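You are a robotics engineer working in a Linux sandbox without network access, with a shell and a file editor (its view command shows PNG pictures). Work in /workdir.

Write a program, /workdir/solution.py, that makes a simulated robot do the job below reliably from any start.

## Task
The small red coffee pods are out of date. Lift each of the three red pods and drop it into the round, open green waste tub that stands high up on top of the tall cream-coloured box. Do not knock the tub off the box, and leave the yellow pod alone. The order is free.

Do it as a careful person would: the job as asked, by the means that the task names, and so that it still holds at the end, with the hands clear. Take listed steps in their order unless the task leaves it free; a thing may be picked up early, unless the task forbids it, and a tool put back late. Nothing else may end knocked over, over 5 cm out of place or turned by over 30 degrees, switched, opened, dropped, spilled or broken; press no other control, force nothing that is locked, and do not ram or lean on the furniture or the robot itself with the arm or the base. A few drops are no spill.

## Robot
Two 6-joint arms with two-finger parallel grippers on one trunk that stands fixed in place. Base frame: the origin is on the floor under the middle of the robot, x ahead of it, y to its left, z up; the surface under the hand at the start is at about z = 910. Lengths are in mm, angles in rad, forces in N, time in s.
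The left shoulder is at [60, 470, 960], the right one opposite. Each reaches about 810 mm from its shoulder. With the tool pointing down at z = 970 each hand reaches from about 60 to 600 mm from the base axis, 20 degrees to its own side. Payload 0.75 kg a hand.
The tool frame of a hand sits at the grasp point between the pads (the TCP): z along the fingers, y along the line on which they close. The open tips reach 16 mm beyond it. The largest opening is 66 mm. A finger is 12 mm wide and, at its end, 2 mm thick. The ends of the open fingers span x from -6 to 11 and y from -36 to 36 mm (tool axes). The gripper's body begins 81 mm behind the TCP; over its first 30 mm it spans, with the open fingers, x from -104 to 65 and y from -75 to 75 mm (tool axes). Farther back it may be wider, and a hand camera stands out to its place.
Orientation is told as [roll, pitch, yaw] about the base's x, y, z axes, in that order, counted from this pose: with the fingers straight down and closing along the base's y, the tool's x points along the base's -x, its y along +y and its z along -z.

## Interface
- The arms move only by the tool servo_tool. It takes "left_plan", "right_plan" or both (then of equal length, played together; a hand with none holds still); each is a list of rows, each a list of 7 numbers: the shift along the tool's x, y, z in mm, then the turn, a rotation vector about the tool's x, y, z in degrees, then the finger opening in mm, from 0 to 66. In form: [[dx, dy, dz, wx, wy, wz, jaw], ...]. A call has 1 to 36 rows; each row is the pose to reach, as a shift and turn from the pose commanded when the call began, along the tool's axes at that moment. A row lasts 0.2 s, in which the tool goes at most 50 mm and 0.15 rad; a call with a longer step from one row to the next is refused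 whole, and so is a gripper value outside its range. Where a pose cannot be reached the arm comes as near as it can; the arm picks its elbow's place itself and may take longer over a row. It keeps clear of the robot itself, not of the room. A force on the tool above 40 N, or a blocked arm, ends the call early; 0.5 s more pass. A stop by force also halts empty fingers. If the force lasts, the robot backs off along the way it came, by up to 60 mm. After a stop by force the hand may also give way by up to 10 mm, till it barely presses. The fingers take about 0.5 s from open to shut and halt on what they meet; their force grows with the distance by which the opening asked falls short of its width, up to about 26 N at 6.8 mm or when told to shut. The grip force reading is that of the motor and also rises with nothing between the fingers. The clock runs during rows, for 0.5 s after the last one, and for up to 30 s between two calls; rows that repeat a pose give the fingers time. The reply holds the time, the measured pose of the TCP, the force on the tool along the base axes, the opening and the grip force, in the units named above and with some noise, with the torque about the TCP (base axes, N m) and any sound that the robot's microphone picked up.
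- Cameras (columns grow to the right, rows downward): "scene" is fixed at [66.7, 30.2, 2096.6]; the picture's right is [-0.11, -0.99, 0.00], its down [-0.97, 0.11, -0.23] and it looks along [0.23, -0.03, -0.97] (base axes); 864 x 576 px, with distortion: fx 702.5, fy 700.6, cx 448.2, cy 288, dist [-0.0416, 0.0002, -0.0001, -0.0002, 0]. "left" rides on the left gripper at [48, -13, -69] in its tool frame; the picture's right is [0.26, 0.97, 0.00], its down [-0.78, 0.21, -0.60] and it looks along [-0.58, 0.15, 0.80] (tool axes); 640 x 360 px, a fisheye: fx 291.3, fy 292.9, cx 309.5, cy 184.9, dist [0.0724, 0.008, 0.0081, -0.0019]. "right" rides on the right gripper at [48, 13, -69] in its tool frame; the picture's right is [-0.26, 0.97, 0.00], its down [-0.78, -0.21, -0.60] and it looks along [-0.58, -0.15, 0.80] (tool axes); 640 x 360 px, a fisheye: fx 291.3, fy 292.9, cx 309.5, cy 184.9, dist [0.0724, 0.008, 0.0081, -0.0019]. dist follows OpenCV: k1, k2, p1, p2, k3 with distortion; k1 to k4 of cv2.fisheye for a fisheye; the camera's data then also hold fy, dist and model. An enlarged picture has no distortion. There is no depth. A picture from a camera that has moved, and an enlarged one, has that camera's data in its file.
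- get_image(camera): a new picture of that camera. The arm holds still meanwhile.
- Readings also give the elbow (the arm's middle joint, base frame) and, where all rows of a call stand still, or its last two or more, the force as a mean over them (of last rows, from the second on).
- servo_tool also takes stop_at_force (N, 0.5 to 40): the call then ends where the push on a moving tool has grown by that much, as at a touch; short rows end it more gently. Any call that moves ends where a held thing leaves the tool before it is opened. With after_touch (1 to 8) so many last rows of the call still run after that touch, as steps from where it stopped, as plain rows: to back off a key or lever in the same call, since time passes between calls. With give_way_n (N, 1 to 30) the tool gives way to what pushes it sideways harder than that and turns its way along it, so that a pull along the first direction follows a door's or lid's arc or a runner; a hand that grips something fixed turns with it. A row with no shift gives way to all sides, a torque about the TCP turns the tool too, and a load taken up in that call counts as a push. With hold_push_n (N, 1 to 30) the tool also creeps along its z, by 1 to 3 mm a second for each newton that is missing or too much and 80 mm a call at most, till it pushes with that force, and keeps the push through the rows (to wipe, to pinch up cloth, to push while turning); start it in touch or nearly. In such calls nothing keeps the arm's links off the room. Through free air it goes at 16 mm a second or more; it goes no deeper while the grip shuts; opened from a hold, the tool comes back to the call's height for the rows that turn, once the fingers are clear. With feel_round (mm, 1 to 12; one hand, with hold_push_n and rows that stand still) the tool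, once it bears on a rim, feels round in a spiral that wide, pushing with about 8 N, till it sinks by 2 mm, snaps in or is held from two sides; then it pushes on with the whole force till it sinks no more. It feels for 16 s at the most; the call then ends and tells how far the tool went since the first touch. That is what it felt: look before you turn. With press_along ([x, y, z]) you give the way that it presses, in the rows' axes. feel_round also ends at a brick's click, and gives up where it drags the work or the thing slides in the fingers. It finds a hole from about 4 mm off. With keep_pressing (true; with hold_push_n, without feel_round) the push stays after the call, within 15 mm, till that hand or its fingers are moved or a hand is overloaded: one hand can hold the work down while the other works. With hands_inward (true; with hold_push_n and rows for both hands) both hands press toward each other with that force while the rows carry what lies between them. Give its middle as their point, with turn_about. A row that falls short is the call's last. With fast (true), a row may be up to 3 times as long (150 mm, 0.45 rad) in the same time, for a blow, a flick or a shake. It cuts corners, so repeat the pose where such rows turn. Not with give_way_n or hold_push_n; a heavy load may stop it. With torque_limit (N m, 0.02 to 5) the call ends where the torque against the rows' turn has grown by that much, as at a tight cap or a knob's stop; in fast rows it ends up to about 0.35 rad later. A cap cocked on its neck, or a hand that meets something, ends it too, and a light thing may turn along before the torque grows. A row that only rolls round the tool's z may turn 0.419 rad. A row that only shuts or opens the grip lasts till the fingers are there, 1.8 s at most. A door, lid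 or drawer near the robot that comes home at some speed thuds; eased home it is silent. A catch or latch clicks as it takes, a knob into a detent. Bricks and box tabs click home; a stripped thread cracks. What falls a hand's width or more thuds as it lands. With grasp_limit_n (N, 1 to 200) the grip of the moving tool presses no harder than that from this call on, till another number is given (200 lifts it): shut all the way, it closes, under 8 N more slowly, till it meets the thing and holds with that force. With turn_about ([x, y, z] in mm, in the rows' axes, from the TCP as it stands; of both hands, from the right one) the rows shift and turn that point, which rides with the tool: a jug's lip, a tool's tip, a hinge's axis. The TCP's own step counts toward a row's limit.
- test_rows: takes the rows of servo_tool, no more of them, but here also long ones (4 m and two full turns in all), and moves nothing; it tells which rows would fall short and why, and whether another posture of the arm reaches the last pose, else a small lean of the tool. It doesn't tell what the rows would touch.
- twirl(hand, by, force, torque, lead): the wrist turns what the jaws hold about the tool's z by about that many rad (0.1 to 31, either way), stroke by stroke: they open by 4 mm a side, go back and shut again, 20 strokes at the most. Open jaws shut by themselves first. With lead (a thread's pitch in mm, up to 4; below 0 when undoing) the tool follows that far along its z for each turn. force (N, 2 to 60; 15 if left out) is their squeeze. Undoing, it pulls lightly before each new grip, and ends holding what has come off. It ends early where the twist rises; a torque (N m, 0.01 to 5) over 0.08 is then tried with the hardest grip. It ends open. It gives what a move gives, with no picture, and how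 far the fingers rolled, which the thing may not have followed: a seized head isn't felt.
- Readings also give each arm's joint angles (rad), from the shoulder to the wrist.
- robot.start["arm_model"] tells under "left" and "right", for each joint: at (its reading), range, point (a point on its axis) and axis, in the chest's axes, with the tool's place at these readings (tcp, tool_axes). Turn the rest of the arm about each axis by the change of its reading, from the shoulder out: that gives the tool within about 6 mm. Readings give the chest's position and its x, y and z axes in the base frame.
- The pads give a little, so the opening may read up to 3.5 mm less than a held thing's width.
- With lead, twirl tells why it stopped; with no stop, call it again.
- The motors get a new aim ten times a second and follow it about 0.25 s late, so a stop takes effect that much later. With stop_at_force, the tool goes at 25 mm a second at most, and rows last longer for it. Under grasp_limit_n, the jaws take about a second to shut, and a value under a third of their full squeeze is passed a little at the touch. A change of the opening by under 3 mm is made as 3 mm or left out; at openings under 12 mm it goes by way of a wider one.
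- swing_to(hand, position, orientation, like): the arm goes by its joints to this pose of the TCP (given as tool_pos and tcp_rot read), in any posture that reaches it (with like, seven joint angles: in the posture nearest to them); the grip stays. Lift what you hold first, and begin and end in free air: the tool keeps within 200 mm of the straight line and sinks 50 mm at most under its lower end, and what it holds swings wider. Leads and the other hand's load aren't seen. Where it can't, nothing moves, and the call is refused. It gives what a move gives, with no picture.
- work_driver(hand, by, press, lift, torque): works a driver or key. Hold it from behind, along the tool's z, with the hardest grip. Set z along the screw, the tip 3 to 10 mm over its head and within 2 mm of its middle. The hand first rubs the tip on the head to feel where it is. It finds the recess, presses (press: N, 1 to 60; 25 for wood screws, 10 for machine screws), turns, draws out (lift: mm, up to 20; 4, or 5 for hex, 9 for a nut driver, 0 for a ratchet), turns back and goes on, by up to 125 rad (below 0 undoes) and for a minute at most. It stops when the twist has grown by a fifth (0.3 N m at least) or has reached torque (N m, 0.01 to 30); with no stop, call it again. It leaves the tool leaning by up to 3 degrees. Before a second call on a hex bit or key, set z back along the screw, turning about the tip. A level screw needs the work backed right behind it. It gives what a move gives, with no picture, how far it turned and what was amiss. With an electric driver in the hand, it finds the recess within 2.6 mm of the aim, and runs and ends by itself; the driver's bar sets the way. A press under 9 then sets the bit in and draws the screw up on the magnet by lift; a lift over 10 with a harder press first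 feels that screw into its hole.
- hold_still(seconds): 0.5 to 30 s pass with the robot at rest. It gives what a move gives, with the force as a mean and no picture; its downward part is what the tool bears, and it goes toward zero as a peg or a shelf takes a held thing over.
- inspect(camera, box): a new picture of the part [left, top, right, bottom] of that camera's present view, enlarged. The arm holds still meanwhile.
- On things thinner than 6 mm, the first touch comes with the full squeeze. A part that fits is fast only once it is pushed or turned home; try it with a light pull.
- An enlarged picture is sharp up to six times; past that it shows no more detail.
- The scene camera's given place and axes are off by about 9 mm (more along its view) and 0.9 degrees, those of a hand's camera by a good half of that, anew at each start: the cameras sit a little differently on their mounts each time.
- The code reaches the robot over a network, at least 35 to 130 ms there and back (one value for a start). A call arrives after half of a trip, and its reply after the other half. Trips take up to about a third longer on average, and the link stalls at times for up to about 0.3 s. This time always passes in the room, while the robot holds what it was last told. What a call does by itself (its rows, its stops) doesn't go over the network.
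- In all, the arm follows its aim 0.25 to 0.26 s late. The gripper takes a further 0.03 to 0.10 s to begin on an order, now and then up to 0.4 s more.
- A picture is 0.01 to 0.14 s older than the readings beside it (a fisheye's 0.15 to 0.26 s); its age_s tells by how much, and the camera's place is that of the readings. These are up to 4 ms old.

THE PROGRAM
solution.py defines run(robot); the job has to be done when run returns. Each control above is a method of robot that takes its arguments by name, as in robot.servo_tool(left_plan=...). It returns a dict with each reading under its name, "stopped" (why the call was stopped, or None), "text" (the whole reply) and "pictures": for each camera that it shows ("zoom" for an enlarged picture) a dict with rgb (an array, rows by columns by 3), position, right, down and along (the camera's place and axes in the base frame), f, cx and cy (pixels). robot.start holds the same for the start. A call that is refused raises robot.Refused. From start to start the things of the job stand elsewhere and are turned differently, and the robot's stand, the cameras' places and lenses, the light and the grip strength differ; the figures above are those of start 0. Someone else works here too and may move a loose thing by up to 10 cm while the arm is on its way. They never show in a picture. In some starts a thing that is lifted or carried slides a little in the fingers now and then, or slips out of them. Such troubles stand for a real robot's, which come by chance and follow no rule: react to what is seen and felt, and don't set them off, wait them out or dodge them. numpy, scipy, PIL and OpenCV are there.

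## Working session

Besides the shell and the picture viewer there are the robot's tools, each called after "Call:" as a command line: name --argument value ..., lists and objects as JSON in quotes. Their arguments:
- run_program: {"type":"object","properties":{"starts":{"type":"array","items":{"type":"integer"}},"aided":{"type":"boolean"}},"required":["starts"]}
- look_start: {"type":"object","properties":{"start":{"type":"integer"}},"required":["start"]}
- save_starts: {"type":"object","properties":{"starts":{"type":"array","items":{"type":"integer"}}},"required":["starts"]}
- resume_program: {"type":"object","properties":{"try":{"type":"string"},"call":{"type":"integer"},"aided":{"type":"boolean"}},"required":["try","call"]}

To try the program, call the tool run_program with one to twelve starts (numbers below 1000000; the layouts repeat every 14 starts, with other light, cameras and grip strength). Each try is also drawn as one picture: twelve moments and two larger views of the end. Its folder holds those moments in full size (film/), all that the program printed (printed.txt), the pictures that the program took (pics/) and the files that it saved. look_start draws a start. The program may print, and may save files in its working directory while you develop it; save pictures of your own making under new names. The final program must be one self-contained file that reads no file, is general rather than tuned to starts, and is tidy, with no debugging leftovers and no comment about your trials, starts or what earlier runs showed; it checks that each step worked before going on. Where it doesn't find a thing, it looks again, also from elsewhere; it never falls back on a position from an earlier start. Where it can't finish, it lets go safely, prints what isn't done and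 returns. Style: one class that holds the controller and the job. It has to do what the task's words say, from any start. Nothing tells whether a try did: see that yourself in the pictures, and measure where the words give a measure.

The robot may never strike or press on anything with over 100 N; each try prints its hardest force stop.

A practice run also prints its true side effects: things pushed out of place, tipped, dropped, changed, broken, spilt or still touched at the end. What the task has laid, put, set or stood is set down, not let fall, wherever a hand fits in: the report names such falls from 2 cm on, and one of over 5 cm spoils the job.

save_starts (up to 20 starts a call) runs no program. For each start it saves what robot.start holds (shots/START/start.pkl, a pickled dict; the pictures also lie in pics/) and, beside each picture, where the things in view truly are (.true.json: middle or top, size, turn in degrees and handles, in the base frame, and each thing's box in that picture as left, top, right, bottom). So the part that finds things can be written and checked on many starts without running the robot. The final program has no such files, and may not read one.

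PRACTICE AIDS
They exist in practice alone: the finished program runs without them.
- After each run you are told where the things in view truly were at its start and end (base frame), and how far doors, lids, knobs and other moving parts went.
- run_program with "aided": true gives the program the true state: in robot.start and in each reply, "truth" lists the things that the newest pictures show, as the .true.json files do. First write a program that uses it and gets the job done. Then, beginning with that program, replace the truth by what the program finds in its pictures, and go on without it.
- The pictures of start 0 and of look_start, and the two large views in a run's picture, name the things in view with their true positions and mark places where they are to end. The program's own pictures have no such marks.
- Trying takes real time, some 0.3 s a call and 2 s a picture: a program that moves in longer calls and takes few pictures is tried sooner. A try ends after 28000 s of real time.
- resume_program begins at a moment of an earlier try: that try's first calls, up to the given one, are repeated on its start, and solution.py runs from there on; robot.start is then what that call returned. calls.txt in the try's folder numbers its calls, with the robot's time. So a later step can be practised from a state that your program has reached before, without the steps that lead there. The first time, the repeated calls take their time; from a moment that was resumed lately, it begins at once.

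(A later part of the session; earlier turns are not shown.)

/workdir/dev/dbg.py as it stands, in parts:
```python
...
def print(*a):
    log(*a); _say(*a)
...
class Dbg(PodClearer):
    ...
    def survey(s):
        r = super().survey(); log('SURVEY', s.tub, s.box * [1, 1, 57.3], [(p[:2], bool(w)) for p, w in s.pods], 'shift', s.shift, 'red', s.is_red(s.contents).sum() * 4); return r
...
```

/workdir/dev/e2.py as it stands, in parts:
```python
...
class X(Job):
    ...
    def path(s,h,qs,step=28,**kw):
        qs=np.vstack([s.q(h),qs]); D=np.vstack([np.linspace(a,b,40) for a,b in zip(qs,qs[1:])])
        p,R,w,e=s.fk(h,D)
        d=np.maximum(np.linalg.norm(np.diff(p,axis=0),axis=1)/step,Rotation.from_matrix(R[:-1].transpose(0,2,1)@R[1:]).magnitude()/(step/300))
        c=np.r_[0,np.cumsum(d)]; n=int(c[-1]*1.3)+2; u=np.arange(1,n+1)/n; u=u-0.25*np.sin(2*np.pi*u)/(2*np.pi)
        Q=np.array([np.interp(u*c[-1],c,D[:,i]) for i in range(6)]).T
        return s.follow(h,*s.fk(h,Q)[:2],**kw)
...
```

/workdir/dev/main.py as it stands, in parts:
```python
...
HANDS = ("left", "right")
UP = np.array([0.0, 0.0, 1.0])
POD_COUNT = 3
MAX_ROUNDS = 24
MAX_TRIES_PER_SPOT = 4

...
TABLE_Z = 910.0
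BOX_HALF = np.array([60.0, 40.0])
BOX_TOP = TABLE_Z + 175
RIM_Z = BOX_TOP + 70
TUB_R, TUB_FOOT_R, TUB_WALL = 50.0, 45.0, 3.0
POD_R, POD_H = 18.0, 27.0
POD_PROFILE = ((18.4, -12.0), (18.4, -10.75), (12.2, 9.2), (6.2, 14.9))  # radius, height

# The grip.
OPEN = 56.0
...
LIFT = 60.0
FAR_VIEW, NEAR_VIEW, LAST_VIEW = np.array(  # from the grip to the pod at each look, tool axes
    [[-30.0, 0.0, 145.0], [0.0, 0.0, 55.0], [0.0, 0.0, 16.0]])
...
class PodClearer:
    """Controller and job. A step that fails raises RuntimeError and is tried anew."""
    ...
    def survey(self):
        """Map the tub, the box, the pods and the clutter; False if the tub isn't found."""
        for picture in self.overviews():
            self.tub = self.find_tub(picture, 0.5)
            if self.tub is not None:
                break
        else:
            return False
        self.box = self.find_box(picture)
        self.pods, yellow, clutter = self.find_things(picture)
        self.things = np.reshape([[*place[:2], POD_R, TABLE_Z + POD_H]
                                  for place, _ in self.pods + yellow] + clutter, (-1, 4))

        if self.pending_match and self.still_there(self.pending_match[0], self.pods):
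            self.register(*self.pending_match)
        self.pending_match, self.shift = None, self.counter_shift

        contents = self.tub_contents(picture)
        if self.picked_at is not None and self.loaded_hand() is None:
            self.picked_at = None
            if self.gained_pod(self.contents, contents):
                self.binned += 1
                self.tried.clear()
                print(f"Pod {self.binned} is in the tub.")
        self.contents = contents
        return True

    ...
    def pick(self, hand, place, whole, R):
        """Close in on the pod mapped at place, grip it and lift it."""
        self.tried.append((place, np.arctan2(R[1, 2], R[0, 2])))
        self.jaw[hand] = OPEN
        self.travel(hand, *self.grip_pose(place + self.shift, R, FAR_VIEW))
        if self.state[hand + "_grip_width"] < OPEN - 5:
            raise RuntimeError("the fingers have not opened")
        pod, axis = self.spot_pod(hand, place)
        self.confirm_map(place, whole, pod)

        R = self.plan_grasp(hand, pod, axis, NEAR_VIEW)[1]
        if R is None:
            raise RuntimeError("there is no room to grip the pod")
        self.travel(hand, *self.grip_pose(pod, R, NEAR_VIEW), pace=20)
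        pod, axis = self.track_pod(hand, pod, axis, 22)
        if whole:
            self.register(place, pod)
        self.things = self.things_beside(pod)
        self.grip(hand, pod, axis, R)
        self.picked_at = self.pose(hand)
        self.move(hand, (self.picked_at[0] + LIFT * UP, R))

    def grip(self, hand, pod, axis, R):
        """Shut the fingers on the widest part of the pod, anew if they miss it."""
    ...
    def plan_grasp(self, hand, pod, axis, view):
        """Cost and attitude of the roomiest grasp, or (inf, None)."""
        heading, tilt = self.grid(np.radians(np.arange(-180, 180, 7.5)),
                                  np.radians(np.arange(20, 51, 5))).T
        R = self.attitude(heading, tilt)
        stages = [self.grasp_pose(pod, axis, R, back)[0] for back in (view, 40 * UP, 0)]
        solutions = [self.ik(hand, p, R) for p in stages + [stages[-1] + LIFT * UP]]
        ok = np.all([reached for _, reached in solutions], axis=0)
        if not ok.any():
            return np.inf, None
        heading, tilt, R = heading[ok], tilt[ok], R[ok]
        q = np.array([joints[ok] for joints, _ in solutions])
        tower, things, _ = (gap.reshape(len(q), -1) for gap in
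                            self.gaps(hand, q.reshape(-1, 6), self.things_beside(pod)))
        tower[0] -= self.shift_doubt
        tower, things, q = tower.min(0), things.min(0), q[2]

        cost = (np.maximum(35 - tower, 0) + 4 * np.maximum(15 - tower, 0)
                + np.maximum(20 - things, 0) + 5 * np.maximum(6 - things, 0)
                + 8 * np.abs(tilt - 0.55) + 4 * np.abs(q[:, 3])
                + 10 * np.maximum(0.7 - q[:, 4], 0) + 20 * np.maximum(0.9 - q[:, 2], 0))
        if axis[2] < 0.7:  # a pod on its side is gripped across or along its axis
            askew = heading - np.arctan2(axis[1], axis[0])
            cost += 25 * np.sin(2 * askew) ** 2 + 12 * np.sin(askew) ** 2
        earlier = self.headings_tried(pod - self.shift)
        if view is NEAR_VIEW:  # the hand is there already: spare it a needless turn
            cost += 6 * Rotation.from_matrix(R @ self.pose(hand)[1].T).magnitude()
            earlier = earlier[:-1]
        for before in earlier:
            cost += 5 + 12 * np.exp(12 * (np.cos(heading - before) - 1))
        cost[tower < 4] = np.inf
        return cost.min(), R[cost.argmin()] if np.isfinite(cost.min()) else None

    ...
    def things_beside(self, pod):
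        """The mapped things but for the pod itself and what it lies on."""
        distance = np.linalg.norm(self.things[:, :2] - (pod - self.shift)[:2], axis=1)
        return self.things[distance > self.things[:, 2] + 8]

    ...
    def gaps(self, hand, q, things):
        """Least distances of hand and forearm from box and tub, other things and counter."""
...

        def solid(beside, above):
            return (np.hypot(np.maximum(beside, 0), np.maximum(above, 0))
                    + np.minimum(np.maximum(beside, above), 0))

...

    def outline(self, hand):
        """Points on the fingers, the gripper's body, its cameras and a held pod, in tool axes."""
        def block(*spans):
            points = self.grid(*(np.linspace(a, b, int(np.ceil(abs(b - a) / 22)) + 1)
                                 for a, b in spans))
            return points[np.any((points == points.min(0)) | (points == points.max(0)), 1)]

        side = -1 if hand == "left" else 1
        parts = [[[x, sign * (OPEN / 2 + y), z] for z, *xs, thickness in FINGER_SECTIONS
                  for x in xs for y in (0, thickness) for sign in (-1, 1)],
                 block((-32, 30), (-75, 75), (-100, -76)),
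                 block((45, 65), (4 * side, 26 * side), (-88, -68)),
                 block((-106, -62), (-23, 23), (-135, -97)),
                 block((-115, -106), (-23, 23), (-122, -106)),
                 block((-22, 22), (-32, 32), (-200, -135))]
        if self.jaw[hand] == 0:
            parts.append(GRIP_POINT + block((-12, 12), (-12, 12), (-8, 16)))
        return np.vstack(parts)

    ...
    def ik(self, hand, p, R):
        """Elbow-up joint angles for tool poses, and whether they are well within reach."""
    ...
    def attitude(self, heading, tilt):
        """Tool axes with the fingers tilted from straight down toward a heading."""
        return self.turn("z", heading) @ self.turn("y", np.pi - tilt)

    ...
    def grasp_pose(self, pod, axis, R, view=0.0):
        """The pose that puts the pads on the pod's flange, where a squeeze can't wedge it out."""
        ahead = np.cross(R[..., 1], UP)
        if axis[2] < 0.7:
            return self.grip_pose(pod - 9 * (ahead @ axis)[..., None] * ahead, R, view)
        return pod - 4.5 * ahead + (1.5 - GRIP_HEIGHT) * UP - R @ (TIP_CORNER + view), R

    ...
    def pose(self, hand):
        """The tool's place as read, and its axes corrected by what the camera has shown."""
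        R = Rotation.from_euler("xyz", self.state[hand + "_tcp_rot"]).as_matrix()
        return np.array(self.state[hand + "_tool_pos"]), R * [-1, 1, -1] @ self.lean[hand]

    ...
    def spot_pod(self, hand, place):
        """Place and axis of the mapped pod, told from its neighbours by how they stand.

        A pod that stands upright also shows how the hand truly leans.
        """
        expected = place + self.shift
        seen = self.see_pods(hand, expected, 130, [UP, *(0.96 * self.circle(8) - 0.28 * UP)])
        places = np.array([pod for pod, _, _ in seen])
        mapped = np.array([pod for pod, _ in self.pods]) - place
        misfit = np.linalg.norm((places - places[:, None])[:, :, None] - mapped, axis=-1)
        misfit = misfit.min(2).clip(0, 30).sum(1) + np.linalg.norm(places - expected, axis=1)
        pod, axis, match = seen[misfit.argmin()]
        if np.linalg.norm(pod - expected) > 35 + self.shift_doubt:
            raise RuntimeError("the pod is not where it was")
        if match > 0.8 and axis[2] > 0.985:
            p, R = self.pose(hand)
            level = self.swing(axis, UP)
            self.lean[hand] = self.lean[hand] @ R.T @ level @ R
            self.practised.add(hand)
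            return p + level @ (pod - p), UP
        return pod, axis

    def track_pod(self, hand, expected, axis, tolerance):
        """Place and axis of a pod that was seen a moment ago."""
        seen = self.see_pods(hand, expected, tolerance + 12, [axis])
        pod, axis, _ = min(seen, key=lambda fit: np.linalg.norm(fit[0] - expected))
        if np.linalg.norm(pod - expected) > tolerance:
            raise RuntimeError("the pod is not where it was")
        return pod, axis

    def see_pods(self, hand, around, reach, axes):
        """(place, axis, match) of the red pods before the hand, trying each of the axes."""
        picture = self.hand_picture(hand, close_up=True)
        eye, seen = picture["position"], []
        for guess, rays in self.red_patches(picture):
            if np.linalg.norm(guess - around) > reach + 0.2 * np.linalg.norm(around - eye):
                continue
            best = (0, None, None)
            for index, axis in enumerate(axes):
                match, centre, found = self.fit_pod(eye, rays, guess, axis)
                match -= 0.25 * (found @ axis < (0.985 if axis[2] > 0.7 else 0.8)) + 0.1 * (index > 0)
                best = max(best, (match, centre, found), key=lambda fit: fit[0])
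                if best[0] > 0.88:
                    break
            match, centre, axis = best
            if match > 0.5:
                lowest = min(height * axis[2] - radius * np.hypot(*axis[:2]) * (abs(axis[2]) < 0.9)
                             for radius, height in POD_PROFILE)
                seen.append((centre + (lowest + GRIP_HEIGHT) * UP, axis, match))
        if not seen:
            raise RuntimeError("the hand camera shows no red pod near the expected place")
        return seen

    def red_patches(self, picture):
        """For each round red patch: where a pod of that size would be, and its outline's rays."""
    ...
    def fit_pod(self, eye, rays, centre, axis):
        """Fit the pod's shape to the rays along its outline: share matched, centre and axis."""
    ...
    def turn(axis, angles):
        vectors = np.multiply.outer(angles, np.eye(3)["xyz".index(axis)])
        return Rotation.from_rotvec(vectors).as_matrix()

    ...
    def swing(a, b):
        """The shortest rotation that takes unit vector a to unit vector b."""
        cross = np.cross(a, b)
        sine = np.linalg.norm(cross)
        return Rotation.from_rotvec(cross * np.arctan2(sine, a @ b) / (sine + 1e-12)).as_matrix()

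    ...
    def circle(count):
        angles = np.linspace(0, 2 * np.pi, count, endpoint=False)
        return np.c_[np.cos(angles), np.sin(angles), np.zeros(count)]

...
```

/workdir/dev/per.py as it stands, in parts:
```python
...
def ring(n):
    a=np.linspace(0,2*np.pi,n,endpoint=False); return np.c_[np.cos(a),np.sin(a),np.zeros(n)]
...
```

View /workdir/dev/o.png

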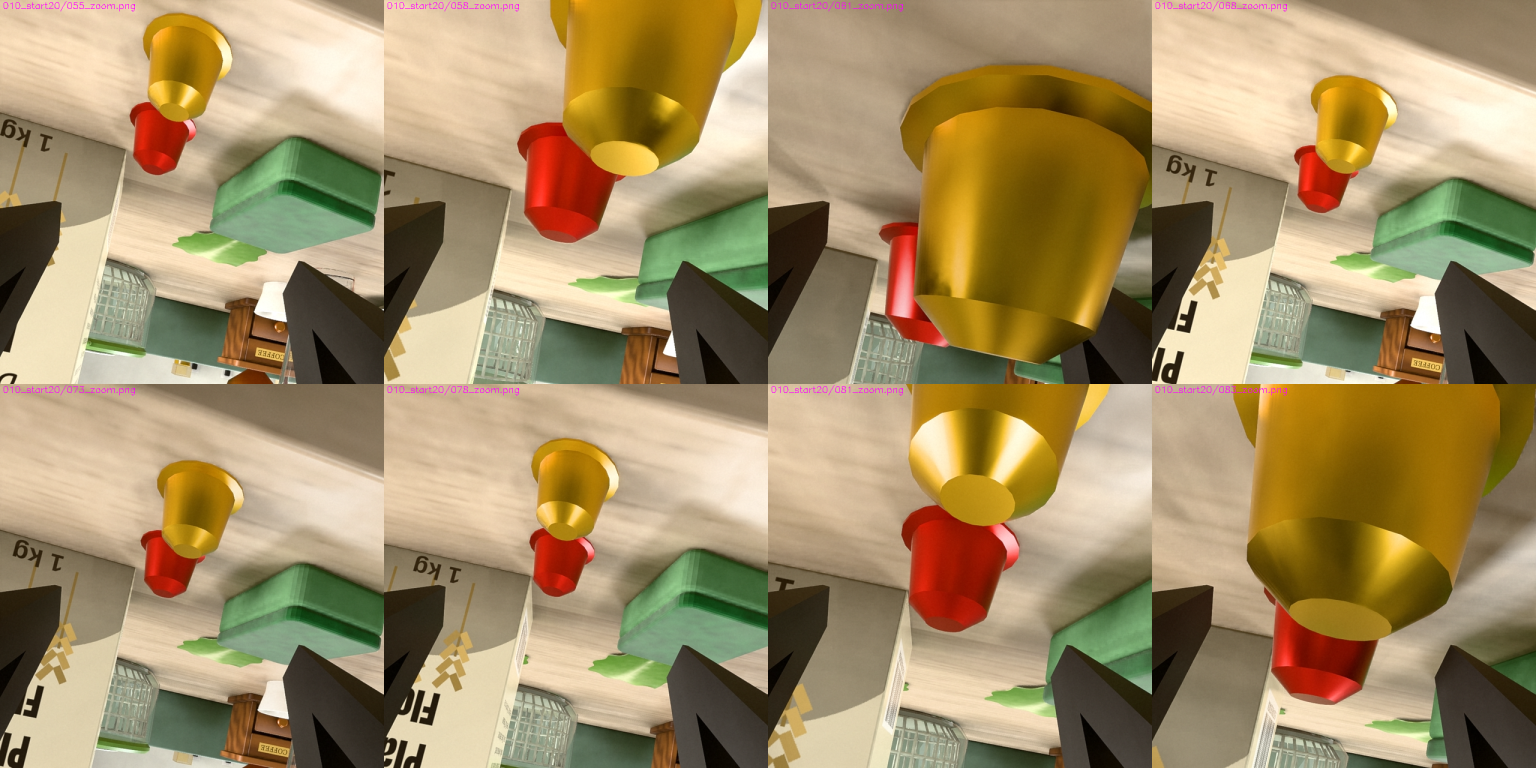

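```bash
cd /workdir && cat > dev/ed.py <<'E'
class Ed:
    def __init__(s,f='dev/main.py'): s.f=f; s.s=open(f).read()
    def rep(s,a,b,n=1):
        assert s.s.count(a)==n,(a,s.s.count(a)); s.s=s.s.replace(a,b)
    def between(s,a,b,new):
        assert s.s.count(a)==1,(a,s.s.count(a))
        i=s.s.index(a); j=s.s.index(b,i); s.s=s.s[:i]+new+s.s[j:]
    def save(s): open(s.f,'w').write(s.s)
E
python3 - <<'E'
import sys; sys.path.insert(0,'dev'); from ed import Ed
e=Ed()
e.rep("MAX_TRIES_PER_SPOT = 4","MAX_TRIES_PER_SPOT = 6")
e.rep("MAX_ROUNDS = 24","MAX_ROUNDS = 30")
e.rep('''                self.tried.clear()
''','')
e.rep('''        self.picked_at = self.pose(hand)
''','''        self.picked_at, self.tried = self.pose(hand), []
''')
e.between('''        stages = [self.grasp_pose''','''        if axis[2] < 0.7:  # a pod on''','''        stages = np.array([self.grasp_pose(pod, axis, R, back)[0]
                           for back in (view, NEAR_VIEW, LAST_VIEW, 0)])
        solutions = [self.ik(hand, p, R) for p in (*stages, stages[-1] + LIFT * UP)]
        ok = np.all([reached for _, reached in solutions], axis=0)
        if not ok.any():
            return np.inf, None
        heading, tilt, R, others = heading[ok], tilt[ok], R[ok], self.things_beside(pod)
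        q = np.array([joints[ok] for joints, _ in solutions])
        tower, things, _ = (gap.reshape(len(q), -1) for gap in
                            self.gaps(hand, q.reshape(-1, 6), others))
        tower[0] -= self.shift_doubt
        tower, things, q = tower.min(0), things.min(0), q[3]
        sight = np.linspace(stages[:3, ok] + R @ self.eye[hand], pod - 12 * UP, 12, axis=2)
        sight = self.thing_gaps(sight - self.shift, others) - np.linspace(3, POD_R, 12)

        cost = (np.maximum(35 - tower, 0) + 4 * np.maximum(15 - tower, 0)
                + np.maximum(20 - things, 0) + 5 * np.maximum(6 - things, 0)
                + 2 * np.maximum(-sight.min(2), 0).sum(0)
                + 8 * np.abs(tilt - 0.55) + 4 * np.abs(q[:, 3])
                + 10 * np.maximum(0.7 - q[:, 4], 0) + 20 * np.maximum(0.9 - q[:, 2], 0))
''')
e.rep("cost += 5 + 12 * np.exp(12 * (np.cos(heading - before) - 1))","cost += 5 + 20 * np.exp(12 * (np.cos(heading - before) - 1))")
e.between('''        def solid(beside, above):''','''    def outline(self''','''        tower = np.full(z.shape, 500.0)
        ground = TABLE_Z  # rises away from the box, where unmapped things may stand
        if self.tub is not None:
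            away = np.linalg.norm(xy - self.tub[:2], axis=-1)
            ground += np.interp(away, [300, 450], [0, 170])
            off = np.abs((xy - self.box[:2]) @ self.turn("z", self.box[2])[:2, :2]) - BOX_HALF
            tower = np.minimum(self.solid(self.solid(off[..., 0], off[..., 1]), z - BOX_TOP),
                               self.solid(away - TUB_R, np.maximum(z - RIM_Z, BOX_TOP - z)))
        return [(gap - girth).min(1) for gap in (tower, self.thing_gaps(points, things), z - ground)]

    def thing_gaps(self, points, things):
        """The distance of each point from the nearest of the things."""
        gap = np.full(points.shape[:-1], 500.0)
        for x, y, radius, top in things:
            beside = np.hypot(points[..., 0] - x, points[..., 1] - y) - radius
            gap = np.minimum(gap, self.solid(beside, points[..., 2] - top))
        return gap

    @staticmethod
    def solid(beside, above):
        """The signed distance from a solid, given those from its side and from its top."""
        return (np.hypot(np.maximum(beside, 0), np.maximum(above, 0))
                + np.minimum(np.maximum(beside, above), 0))

''')
e.between('''        places = np.array([pod for pod, _, _ in seen])''','''    def track_pod''','''        places = np.array([pod for pod, _, _ in seen])
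        _, axis, match = max(seen, key=lambda fit: fit[2] * (fit[1][2] > UPRIGHT))
        level = self.swing(axis, UP) if match > 0.8 and axis[2] > UPRIGHT else np.eye(3)
        p, R = self.pose(hand)
        places = p + (places - p) @ level.T

        mapped = np.array([pod for pod, _ in self.pods]) - place
        misfit = np.linalg.norm((places - places[:, None])[:, :, None] - mapped, axis=-1)
        distance = np.linalg.norm(places - expected, axis=1)
        best = np.argmin(distance + misfit.min(2).clip(0, 30).sum(1))
        if distance[best] > 35 + self.shift_doubt:
            raise RuntimeError("the pod is not where it was")
        self.lean[hand] = self.lean[hand] @ R.T @ level @ R
        self.practised.add(hand)
        return places[best], level @ seen[best][1]

''')
e.rep("(0.985 if axis[2] > 0.7 else 0.8)","(UPRIGHT if axis[2] > 0.7 else 0.8)")
e.rep('''# The grip.''','''UPRIGHT = np.cos(np.radians(13))  # how far a standing pod may seem to lean

# The grip.''')
e.rep('''# radius, height

UPRIGHT''','''# radius, height
UPRIGHT''')
e.save()
E
python3 dev/tl.py | cut -c1-200 | grep -v "shows  \[\]"; cat dev/ts.py
```

```text
007_start17/006_zoom.png 1 old False 0.7 | the pod is not where i [(([ 16.7, -34.9,   3.4]), (1.0), (0.95))] 
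007_start17/073_zoom.png 0 old False 0.5 | ok [(([  6.1,   8.9, -13.7]), (0.99), (0.93)), (([-40.8,  -0.8, -18.3]), (0.99), (0.87))] [-8.1 -8.5  5.8]
007_start17/079_zoom.png 0 old False 0.65 | ok [(([ 11.4, -16.4,  22.3]), (1.0), (0.67)), (([58.3, -8.7, 24.7]), (1.0), (0.83))] [  7.  -18.   12.1]
007_start17/086_zoom.png 0 old False 0.52 | ok [(([  6. ,   8.5, -14. ]), (0.99), (0.92)), (([-40. ,  -1.2, -18.6]), (0.95), (0.62))] [ -7.7 -13.9   9.2]
007_start17/095_zoom.png 1 old False 0.55 | ok [(([-3.2,  0.1,  3.1]), (1.0), (0.83)), (([45.3,  7.8,  1.9]), (1.0), (0.8))] [-3.2  0.1  3.1]
007_start17/100_zoom.png 0 old False 0.58 | ok [(([-1.7, -6.7,  5.3]), (1.0), (0.81)), (([45.9,  2.3,  4.3]), (1.0), (0.67))] [-1.3 -5.4  6.9]
007_start17/106_zoom.png 0 old False 0.35 | the pod is not where i [(([-42.8,  22.5, -34.4]), (0.98), (0.88))] 
007_start19/007_zoom.png 1 old False 0.58 | the pod is not where i [(([52.6, 10.3, -0.2]), (1.0), (0.92)), (([ 32.6, -53.9,   2.2]), (1.0), (0.96))] 
007_start19/077_zoom.png 0 old True 0.93 | ok [(([-5.4, -6. , -7.4]), (-0.25), (0.84))] [-5.4 -6.  -7.4]
007_start19/080_zoom.png 1 old True 0.93 | ok [(([-7.8,  4.9, -6.7]), (-0.25), (0.83)), (([ 13.7,   6.7, -26.8]), (-0.23), (0.6))] [-7.8  4.9 -6.7]
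007_start19/082_zoom.png 2 old True 0.94 | ok [(([-0.5,  0.4,  0.2]), (-0.29), (0.93))] [-0.5  0.4  0.2]
007_start20/004_zoom.png 0 old False 0.95 | ok [(([-22.1, -11.1, -12.2]), (1.0), (0.83)), (([  6.9,  46.2, -16. ]), (1.0), (0.95))] [-15.2  -4.1  -2.4]
007_start20/016_zoom.png 2 old True 0.9 | ok [(([ 0.5, -1.2, -0.3]), (1.0), (0.9))] [ 0.5 -1.2 -0.3]
007_start20/045_zoom.png 0 old False 0.6 | ok [(([-19.2,   6.7, -15.9]), (1.0), (0.93)), (([-33.5, -54.8, -73.4]), (0.33), (0.52))] [-17.2  -0.5  -6.6]
007_start20/064_zoom.png 0 old False 0.6 | ok [(([-19.4,   5.5, -16. ]), (1.0), (0.94))] [-14.8   1.3 -10.6]
007_start20/168_zoom.png 0 old False 0.32 | the pod is not where i [(([  46.8, -137.7,   87.9]), (-0.13), (0.72))] 
007_start20/186_zoom.png 0 old False None | the pod is not where i [(([ -7.2, -10.4, 108.2]), (0.99), (0.57))] 
007_start21/071_zoom.png 0 old True 0.94 | ok [(([-0.7, -0.1, -2.8]), (-0.25), (0.83))] [-0.7 -0.1 -2.8]
007_start21/074_zoom.png 1 old True 0.97 | ok [(([11.8,  8.2, -1.7]), (-0.27), (0.95))] [11.8  8.2 -1.7]
007_start21/077_zoom.png 2 old True 0.98 | ok [(([-0.4,  0. ,  1.5]), (-0.24), (0.98))] [-0.4  0.   1.5]
007_start22/042_zoom.png 1 old False 0.38 | ok [(([-1.6,  2. , -0.2]), (1.0), (0.91)), (([ -3.9, -43. ,   0.2]), (1.0), (0.67))] [-1.6  2.  -0.2]
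007_start23/076_zoom.png 2 old False 0.65 | the pod is not where i [(([ -5.9, -20. ,  -3.2]), (0.95), (0.65))] 
007_start24/004_zoom.png 0 old False 0.95 | ok [(([-32.5,  19.3,  -4.1]), (1.0), (0.67)), (([-38.3, -71.5,  -4.4]), (1.0), (0.96)), (([50.8, -9.8, -5.8]), (1.0), (0.95))] [-31.5  14.6  -0.9]
007_start25/071_zoom.png 0 old False 0.28 | the pod is not where i [(([-25.9, -28. , -80.1]), (-0.21), (0.78))] 
007_start25/078_zoom.png 0 old False 0.9 | the pod is not where i [(([-60.3, -24.2, -63.5]), (-0.08), (0.78))] 
007_start25/084_zoom.png 0 old False None | the pod is not where i [(([-27.7,  16.5, -84.4]), (-0.2), (0.54))] 
007_start25/090_zoom.png 0 old False 0.93 | the pod is not where i [(([-43.4, -41.8, -64.2]), (-0.26), (0.81))] 
[np.float64(0.63), np.float64(0.57), np.float64(0.54)] 20.156126737594604
import sys,json,pickle,time; sys.path.insert(0,'.')
from solution import *
np.set_printoptions(precision=1,suppress=True,linewidth=220)
class Rb:
    Refused=ValueError
    def get_image(s,camera): return s.start
for st in range(int(sys.argv[1]),int(sys.argv[2])):
    rb=Rb(); rb.start=pickle.load(open(f'shots/{st}/start.pkl','rb')); j=PodClearer(rb)
    t=json.load(open(f'shots/{st}/pics/000_scene.true.json'))['things']; tub=np.array([o for o in t if 'scraps tub' in o['name']][0]['centre'][:2])
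    pods=[np.array(o['centre'][:2]) for o in t if o['name']=='coffee pod' and np.abs(np.array(o['centre'][:2])-tub-[80,140]).max()>3]
    t0=time.time(); assert j.survey(); t1=time.time(); c=j.choose(); e=j.tub[:2]-tub
    s=''
    for p,w in j.pods:
        d=[np.linalg.norm(p[:2]-q-e) for q in pods]; k=np.argmin(d); s+=f' {(p[:2]-pods[k]-e).round().astype(int)}{"" if w else "?"}'
    th=j.things[len(j.pods):]-[*j.tub[:2],0,910]
    print(st,'%.1f %.1f'%(t1-t0,time.time()-t1),(j.box[:2]-j.tub[:2]).astype(int),np.degrees(j.box[2]).round(),s,c[0],' '.join(str(x.round().astype(int).tolist()).replace(' ','') for x in th))
```

```bash
cd /workdir && cat dev/main.py dev/dbg.py > solution.py && cat > dev/tp.py <<'E'
import sys,json,pickle,time; sys.path.insert(0,'dev')
from main import *
class Rb:
    Refused=ValueError
    def get_image(s,camera): return s.start
for st in range(int(sys.argv[1]),int(sys.argv[2])):
    rb=Rb(); rb.start=pickle.load(open(f'shots/{st}/start.pkl','rb')); j=PodClearer(rb); j.survey(); j.shift_doubt=0
    s=''; t0=time.time()
    for p,w in j.pods:
        s+=f'| {(p[:2]-j.tub[:2]).round().astype(int)}'
        for h in HANDS:
            c,R=j.plan_grasp(h,p,UP,FAR_VIEW)
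            if R is not None:
                g=j.gaps(h,j.ik(h,*j.grasp_pose(p,UP,R))[0],j.things_beside(p))
                s+=' %s c%.0f h%.0f t%.0f g%.0f,%.0f '%(h[0],c,np.degrees(np.arctan2(R[1,2],R[0,2])),np.degrees(np.arccos(-R[2,2])),g[0][0],min(g[1][0],99))
    print(st,'%.1f'%(time.time()-t0),s)
E
python3 dev/tp.py 0 14
```

```text
0 0.4 | [61 84] l c55 h-90 t35 g17,6 | [-132  -25] l c3 h0 t35 g39,99  r c3 h-7 t35 g36,99 | [-89 145] l c2 h-53 t20 g36,99  r c5 h22 t40 g34,61 
1 0.4 | [-129  -52] l c13 h15 t45 g70,12  r c3 h60 t35 g36,31 | [-126    9] l c6 h-45 t40 g36,21  r c19 h-7 t45 g58,7 | [-109  135] l c2 h-45 t25 g46,74  r c13 h38 t50 g42,15 
2 0.3 | [-105  -16] l c5 h0 t45 g38,99  r c6 h0 t45 g38,99 | [ 25 154] l c1 h-45 t25 g58,22 | [-73 164] l c1 h-53 t25 g65,50  r c3 h30 t35 g37,61 
3 0.4 | [-140   32] l c3 h-30 t35 g39,36  r c3 h38 t35 g38,74 | [-49 126] l c2 h-135 t30 g40,27  r c118 h15 t50 g11,-3 | [-124  147] l c2 h-53 t25 g64,39  r c1 h53 t30 g36,24 
4 0.3 | [-121   28] l c4 h-30 t40 g37,51  r c4 h-22 t40 g39,58 | [-91 149] l c1 h-45 t25 g53,67  r c3 h22 t40 g41,27 | [ -7 104] l c9 h-90 t40 g42,15 
5 0.3 | [-136  124] l c2 h-53 t25 g57,44  r c7 h7 t45 g86,18 | [-27  92] l c5 h-98 t45 g42,23 | [-103   67] l c24 h15 t50 g29,7  r c25 h22 t40 g24,10 
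6 0.4 | [-100   83] l c5 h-90 t40 g34,31  r c57 h22 t30 g15,2 | [-130   30] l c3 h15 t35 g35,22  r c3 h15 t35 g35,22 | [75 79] l c68 h-68 t25 g9,6 
7 0.3 | [-133  -56] l c2 h-38 t35 g36,99  r c3 h-38 t35 g36,99 | [-119  164] l c2 h-60 t25 g82,80  r c1 h60 t30 g37,38 | [-42  87] l c5 h-105 t45 g37,21  r c111 h-7 t50 g5,3 
8 0.3 | [-70 114] l c1 h-30 t30 g36,42  r c6 h0 t50 g38,43 | [ 13 152] l c1 h-45 t30 g60,20 | [-110    2] l c4 h-7 t40 g35,62  r c4 h0 t40 g37,65 
9 0.3 | [53 94] l c56 h-98 t35 g20,4 | [-107   48] l c5 h7 t45 g36,59  r c5 h-15 t45 g47,50 | [-75 152] l c2 h-53 t25 g53,56  r c7 h15 t40 g38,19 
10 0.5 | [-31  90] l c5 h-105 t45 g38,20 | [-113  121] l c2 h-90 t30 g49,22  r c4 h8 t25 g46,19 | [-120   31] l c4 h7 t40 g45,34  r c4 h-22 t40 g41,21 
11 0.4 | [-131  -61] l c12 h0 t35 g44,11  r c2 h75 t30 g38,45 | [-124    5] l c5 h-37 t40 g40,22  r c12 h0 t35 g37,11 | [-23 127] l c2 h-75 t30 g38,40 
12 0.2 | [-57 154] l c1 h-38 t25 g56,38  r c25 h38 t50 g16,27 | [-103  -21] l c5 h0 t45 g39,99  r c5 h-7 t45 g35,99 | [  8 136] l c2 h-38 t20 g38,19 
13 0.4 | [-42  86] l c23 h-45 t40 g18,22 | [-122   -5] l c3 h0 t35 g35,76  r c3 h0 t35 g35,76 | [  7 148] l c1 h-45 t25 g48,21  r c102 h15 t45 g9,1 
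```

```bash
cd /workdir && cat > dev/tp2.py <<'E'
import sys,pickle; sys.path.insert(0,'dev')
from main import *
class Rb:
    Refused=ValueError
    def get_image(s,camera): return s.start
for st in (0,6,9):
    rb=Rb(); rb.start=pickle.load(open(f'shots/{st}/start.pkl','rb')); j=PodClearer(rb); j.survey(); j.shift_doubt=0
    pod=max((p for p,w in j.pods),key=lambda p:p[0]); h='left'; print('start',st,pod-j.tub)
    tilts=np.arange(15,56,5); print('     ',''.join('%14d'%t for t in tilts))
    for hd in np.arange(-150,-40,7.5):
        R=j.attitude(np.radians(np.full(len(tilts),hd)),np.radians(tilts)); oth=j.things_beside(pod)
        stages=np.array([j.grasp_pose(pod,UP,R,b)[0] for b in (FAR_VIEW,NEAR_VIEW,LAST_VIEW,0)])
        sol=[j.ik(h,p,R) for p in (*stages,stages[-1]+LIFT*UP)]; ok=np.all([s[1] for s in sol],0)
        g=np.min([j.gaps(h,s[0],oth) for s in sol],0)
        sight=np.linspace(stages[:3]+R@j.eye[h],pod-12*UP,12,axis=2); sight=(j.thing_gaps(sight,oth)-np.linspace(3,18,12)).min(2)
        print('%5.0f'%hd,''.join(('%5.0f,%3.0f,%3.0f '%(g[0,k],g[1,k],np.minimum(sight[:,k],0).sum()) if ok[k] else '      -       ') for k in range(len(tilts))))
E
python3 dev/tp2.py
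```

```text
start 0 [  60.85258964   83.71314741 -228.5       ]
                  15            20            25            30            35            40            45            50            55
 -150       -             -             -             -             -             -             -             -             -       
 -142       -             -             -             -             -             -             -             -             -       
 -135       -             -             -             -             -             -             -             -             -       
 -128       -             -             -             -             -             -             -             -             -       
 -120       -             -             -             -             -             -          39,  1,-39    40, -2,-47    41, -3,-55 
 -112       -             -          -8, 11, -4     2, 11,-14    16, 11,-23    31,  8,-32    43,  6,-40    44,  5,-50    44,  4,-58 
 -105       -         -20, 15,  0    -9, 15, -3     4, 15,-12    17, 14,-22    32, 11,-31    46,  9,-40    47,  9,-48    48,  8,-55 
  -98   -26, 13,  0   -18, 13,  0    -9, 14, -0     3, 13, -8    18,  9,-18    33,  6,-27    43,  2,-34    44,  2,-40    45,  1,-45 
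  -90   -16, 12,  0   -16, 13,  0   -11, 11,  0     2,  8, -2    17,  6, -9    31,  4,-16    40,  1,-22    40, -3,-25    41, -6,-26 
  -82    -9, 13,  0    -8, 11,  0    -9,  7,  0    -1,  4,  0    14,  1, -1    29, -1, -3    36, -3, -6    37, -5, -7    37, -7, -8 
  -75    -3, 11,  0    -4,  8,  0    -4,  5,  0    -3,  2,  0    12, -0,  0    26, -3,  0    32, -6,  0    33, -9,  0    34,-10,  0 
  -68     1,  9,  0     0,  7,  0     1,  5,  0     0,  2,  0    10, -0,  0    24, -3,  0    29, -6,  0    29, -8,  0    30, -9,  0 
  -60    -8,  3,  0     2,  1,  0     5, -1,  0     5, -3,  0     9, -5,  0    22, -6,  0    25, -8,  0       -             -       
  -52   -11, -0,  0    -7, -2,  0     2, -3,  0     7, -5,  0    10, -7,  0    19, -9,  0       -             -             -       
  -45   -17, -1,  0   -11, -2,  0    -8, -3,  0     1, -5,  0     6, -7,  0    13, -9,  0       -             -             -       
start 6 [  74.57489879   78.82591093 -228.5       ]
                  15            20            25            30            35            40            45            50            55
 -150       -             -             -             -             -             -             -             -             -       
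 -142       -             -             -             -             -             -             -             -             -       
 -135       -             -             -             -             -             -             -             -             -       
 -128       -             -             -             -             -             -             -             -             -       
 -120       -             -             -             -             -             -             -             -             -       
 -112       -             -             -             -             -             -             -             -             -       
 -105       -             -             -             -             -          30,  3,-33    42,  1,-40    43, -1,-49    44, -2,-57 
  -98       -             -             -           0,  2,-17    14,  3,-26    29,  4,-35    39,  4,-43    39,  5,-51    40,  6,-60 
  -90       -             -          -5,  2, -5    -3,  3,-14    12,  4,-24    27,  5,-33    35,  7,-41    36,  8,-49    36,  7,-55 
  -82       -             -           0,  3, -2    -0,  4, -9     9,  6,-19    24,  5,-28    31,  1,-34    32,  0,-40    33, -0,-44 
  -75       -           4,  2,  0     4,  5,  0     4,  7, -2     7,  4,-10    21,  2,-16    27,  1,-21    28, -3,-24    29, -7,-25 
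  -68       -           2,  6,  0     9,  6,  0     8,  3,  0     8, -0, -2    19, -3, -3    24, -5, -6    24, -6, -7    25, -8, -7 
  -60       -          -3,  7,  0     2,  5,  0    10,  2,  0    12, -0,  0    17, -3,  0    20, -6,  0    21, -9,  0    22,-11,  0 
  -52       -         -10,  5,  0    -4,  3,  0     3,  2,  0     9, -0,  0    14, -3,  0    17, -6,  0       -             -       
  -45       -         -16, -1,  0   -10, -3,  0    -5, -5,  0     3, -6,  0     8, -8,  0       -             -             -       
start 9 [  53.00775194   94.03875969 -228.5       ]
                  15            20            25            30            35            40            45            50            55
 -150       -             -             -             -             -             -             -             -             -       
 -142       -             -             -             -             -             -             -             -             -       
 -135       -             -             -             -             -             -             -             -             -       
 -128       -             -             -             -             -             -             -             -             -       
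 -120       -             -             -             -             -          29,  9,-33    37,  7,-41    37,  6,-50    38,  6,-58 
 -112       -             -          -6, 17, -3     3, 16,-12    17, 13,-22    32, 10,-31    40,  8,-39    41,  7,-47    42,  7,-53 
 -105       -         -16, 17,  0    -8, 15, -0     6, 12, -7    20,  9,-17    34,  5,-25    44,  1,-32    45,  0,-38    46, -0,-42 
  -98   -26, 16,  0   -16, 13,  0    -6, 10,  0     5,  7, -2    20,  4, -7    35,  2,-14    48,  1,-19    48, -3,-21    49, -7,-23 
  -90   -26, 13,  0   -16, 10,  0    -8,  6,  0     7,  3,  0    21, -0, -1    36, -3, -3    45, -4, -4    46, -6, -5    47, -7, -6 
  -82   -16, 11,  0   -17,  8,  0   -10,  5,  0     4,  2,  0    19, -0,  0    34, -3,  0    42, -6,  0    42, -9,  0    43,-11,  0 
  -75   -10,  8,  0   -10,  5,  0   -10,  4,  0     2,  2,  0    17, -0,  0    31, -3,  0    38, -6,  0    39, -8,  0    39, -9,  0 
  -68    -4,  2,  0    -2, -0,  0    -5, -3,  0     1, -4,  0    15, -6,  0    29, -8,  0    34, -9,  0    35,-10,  0    36,-12,  0 
  -60     1, -0,  0     0, -2,  0     0, -3,  0     0, -5,  0    13, -7,  0    27, -9,  0    31,-11,  0       -             -       
  -52    -6, -1,  0     2, -2,  0     5, -3,  0     5, -5,  0    13, -7,  0    25, -9,  0       -             -             -       
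  -45   -11, -2,  0    -5, -3,  0     2, -3,  0     8, -5,  0    13, -5,  0    19, -4,  0       -             -             -       
```

```bash
cd /workdir && cat > dev/cal.py <<'E'
import sys,pickle,cv2,numpy as np
sys.path.insert(0,'dev'); from main import *
j=PodClearer.__new__(PodClearer)
data=[]
for L in pickle.load(open('dev/looks.pkl','rb')):
    if L['ok'] and L['stage']==2 and L['old'][0]>0.92 and L['old'][2][2]>50:
        pic=dict(L['pic'],rgb=cv2.imread(L['file'])[...,::-1])
        g,rays=min(j.red_patches(pic),key=lambda t:np.linalg.norm(t[0]-L['exp']))
        m,c,a=j.fit_pod(pic['position'],rays,g,UP); data.append((pic['position'],rays,c,a))
data=data[:24]; ring=j.circle(60)
def res(prof,x,eye,rays,c,a):
    frame=j.swing(UP,(c-eye)/np.linalg.norm(c-eye)); seen=rays@frame; seen=seen[:,:2]/seen[:,2:]; ext=seen@ring[:,:2].T
    A=j.swing(UP,a)@Rotation.from_rotvec([*x[3:]/60,0]).as_matrix()
    sup=[]
    for r,h in prof:
        P=((r*ring+h*UP)@A.T+c+x[:3]-eye)@frame; sup.append(((P[:,:2]/P[:,2:])@ring[:,:2].T).max(0))
    sup=np.array(sup)
    return np.minimum((ext-sup[:2].max(0)).max(1),(ext-sup[2:].max(0)).max(1))*np.linalg.norm(c+x[:3]-eye)
def prof(p): return ((18.4,-12),(18.4,-10.75),(p[0],-10.75),(p[1],p[2]),(p[3],p[4]))
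def allr(z): return np.concatenate([res(prof(z[:5]),z[5+5*k:10+5*k],*d) for k,d in enumerate(data)])
z=least_squares(allr,np.r_[15,12.2,9.2,6.2,14.9,np.zeros(5*len(data))],loss='cauchy',f_scale=0.3,max_nfev=15).x
print(z[:5].round(2),np.median(np.abs(allr(z))),np.abs(z[5:].reshape(-1,5)).mean(0).round(2),z[5:].reshape(-1,5).mean(0).round(2))
E
python3 dev/cal.py
```

```text
[14.06 11.77 10.04  5.54 15.5 ] 0.08562704410971478 [0.06 0.09 0.16 0.96 0.86] [ 0.01  0.02 -0.16  0.35  0.59]
```

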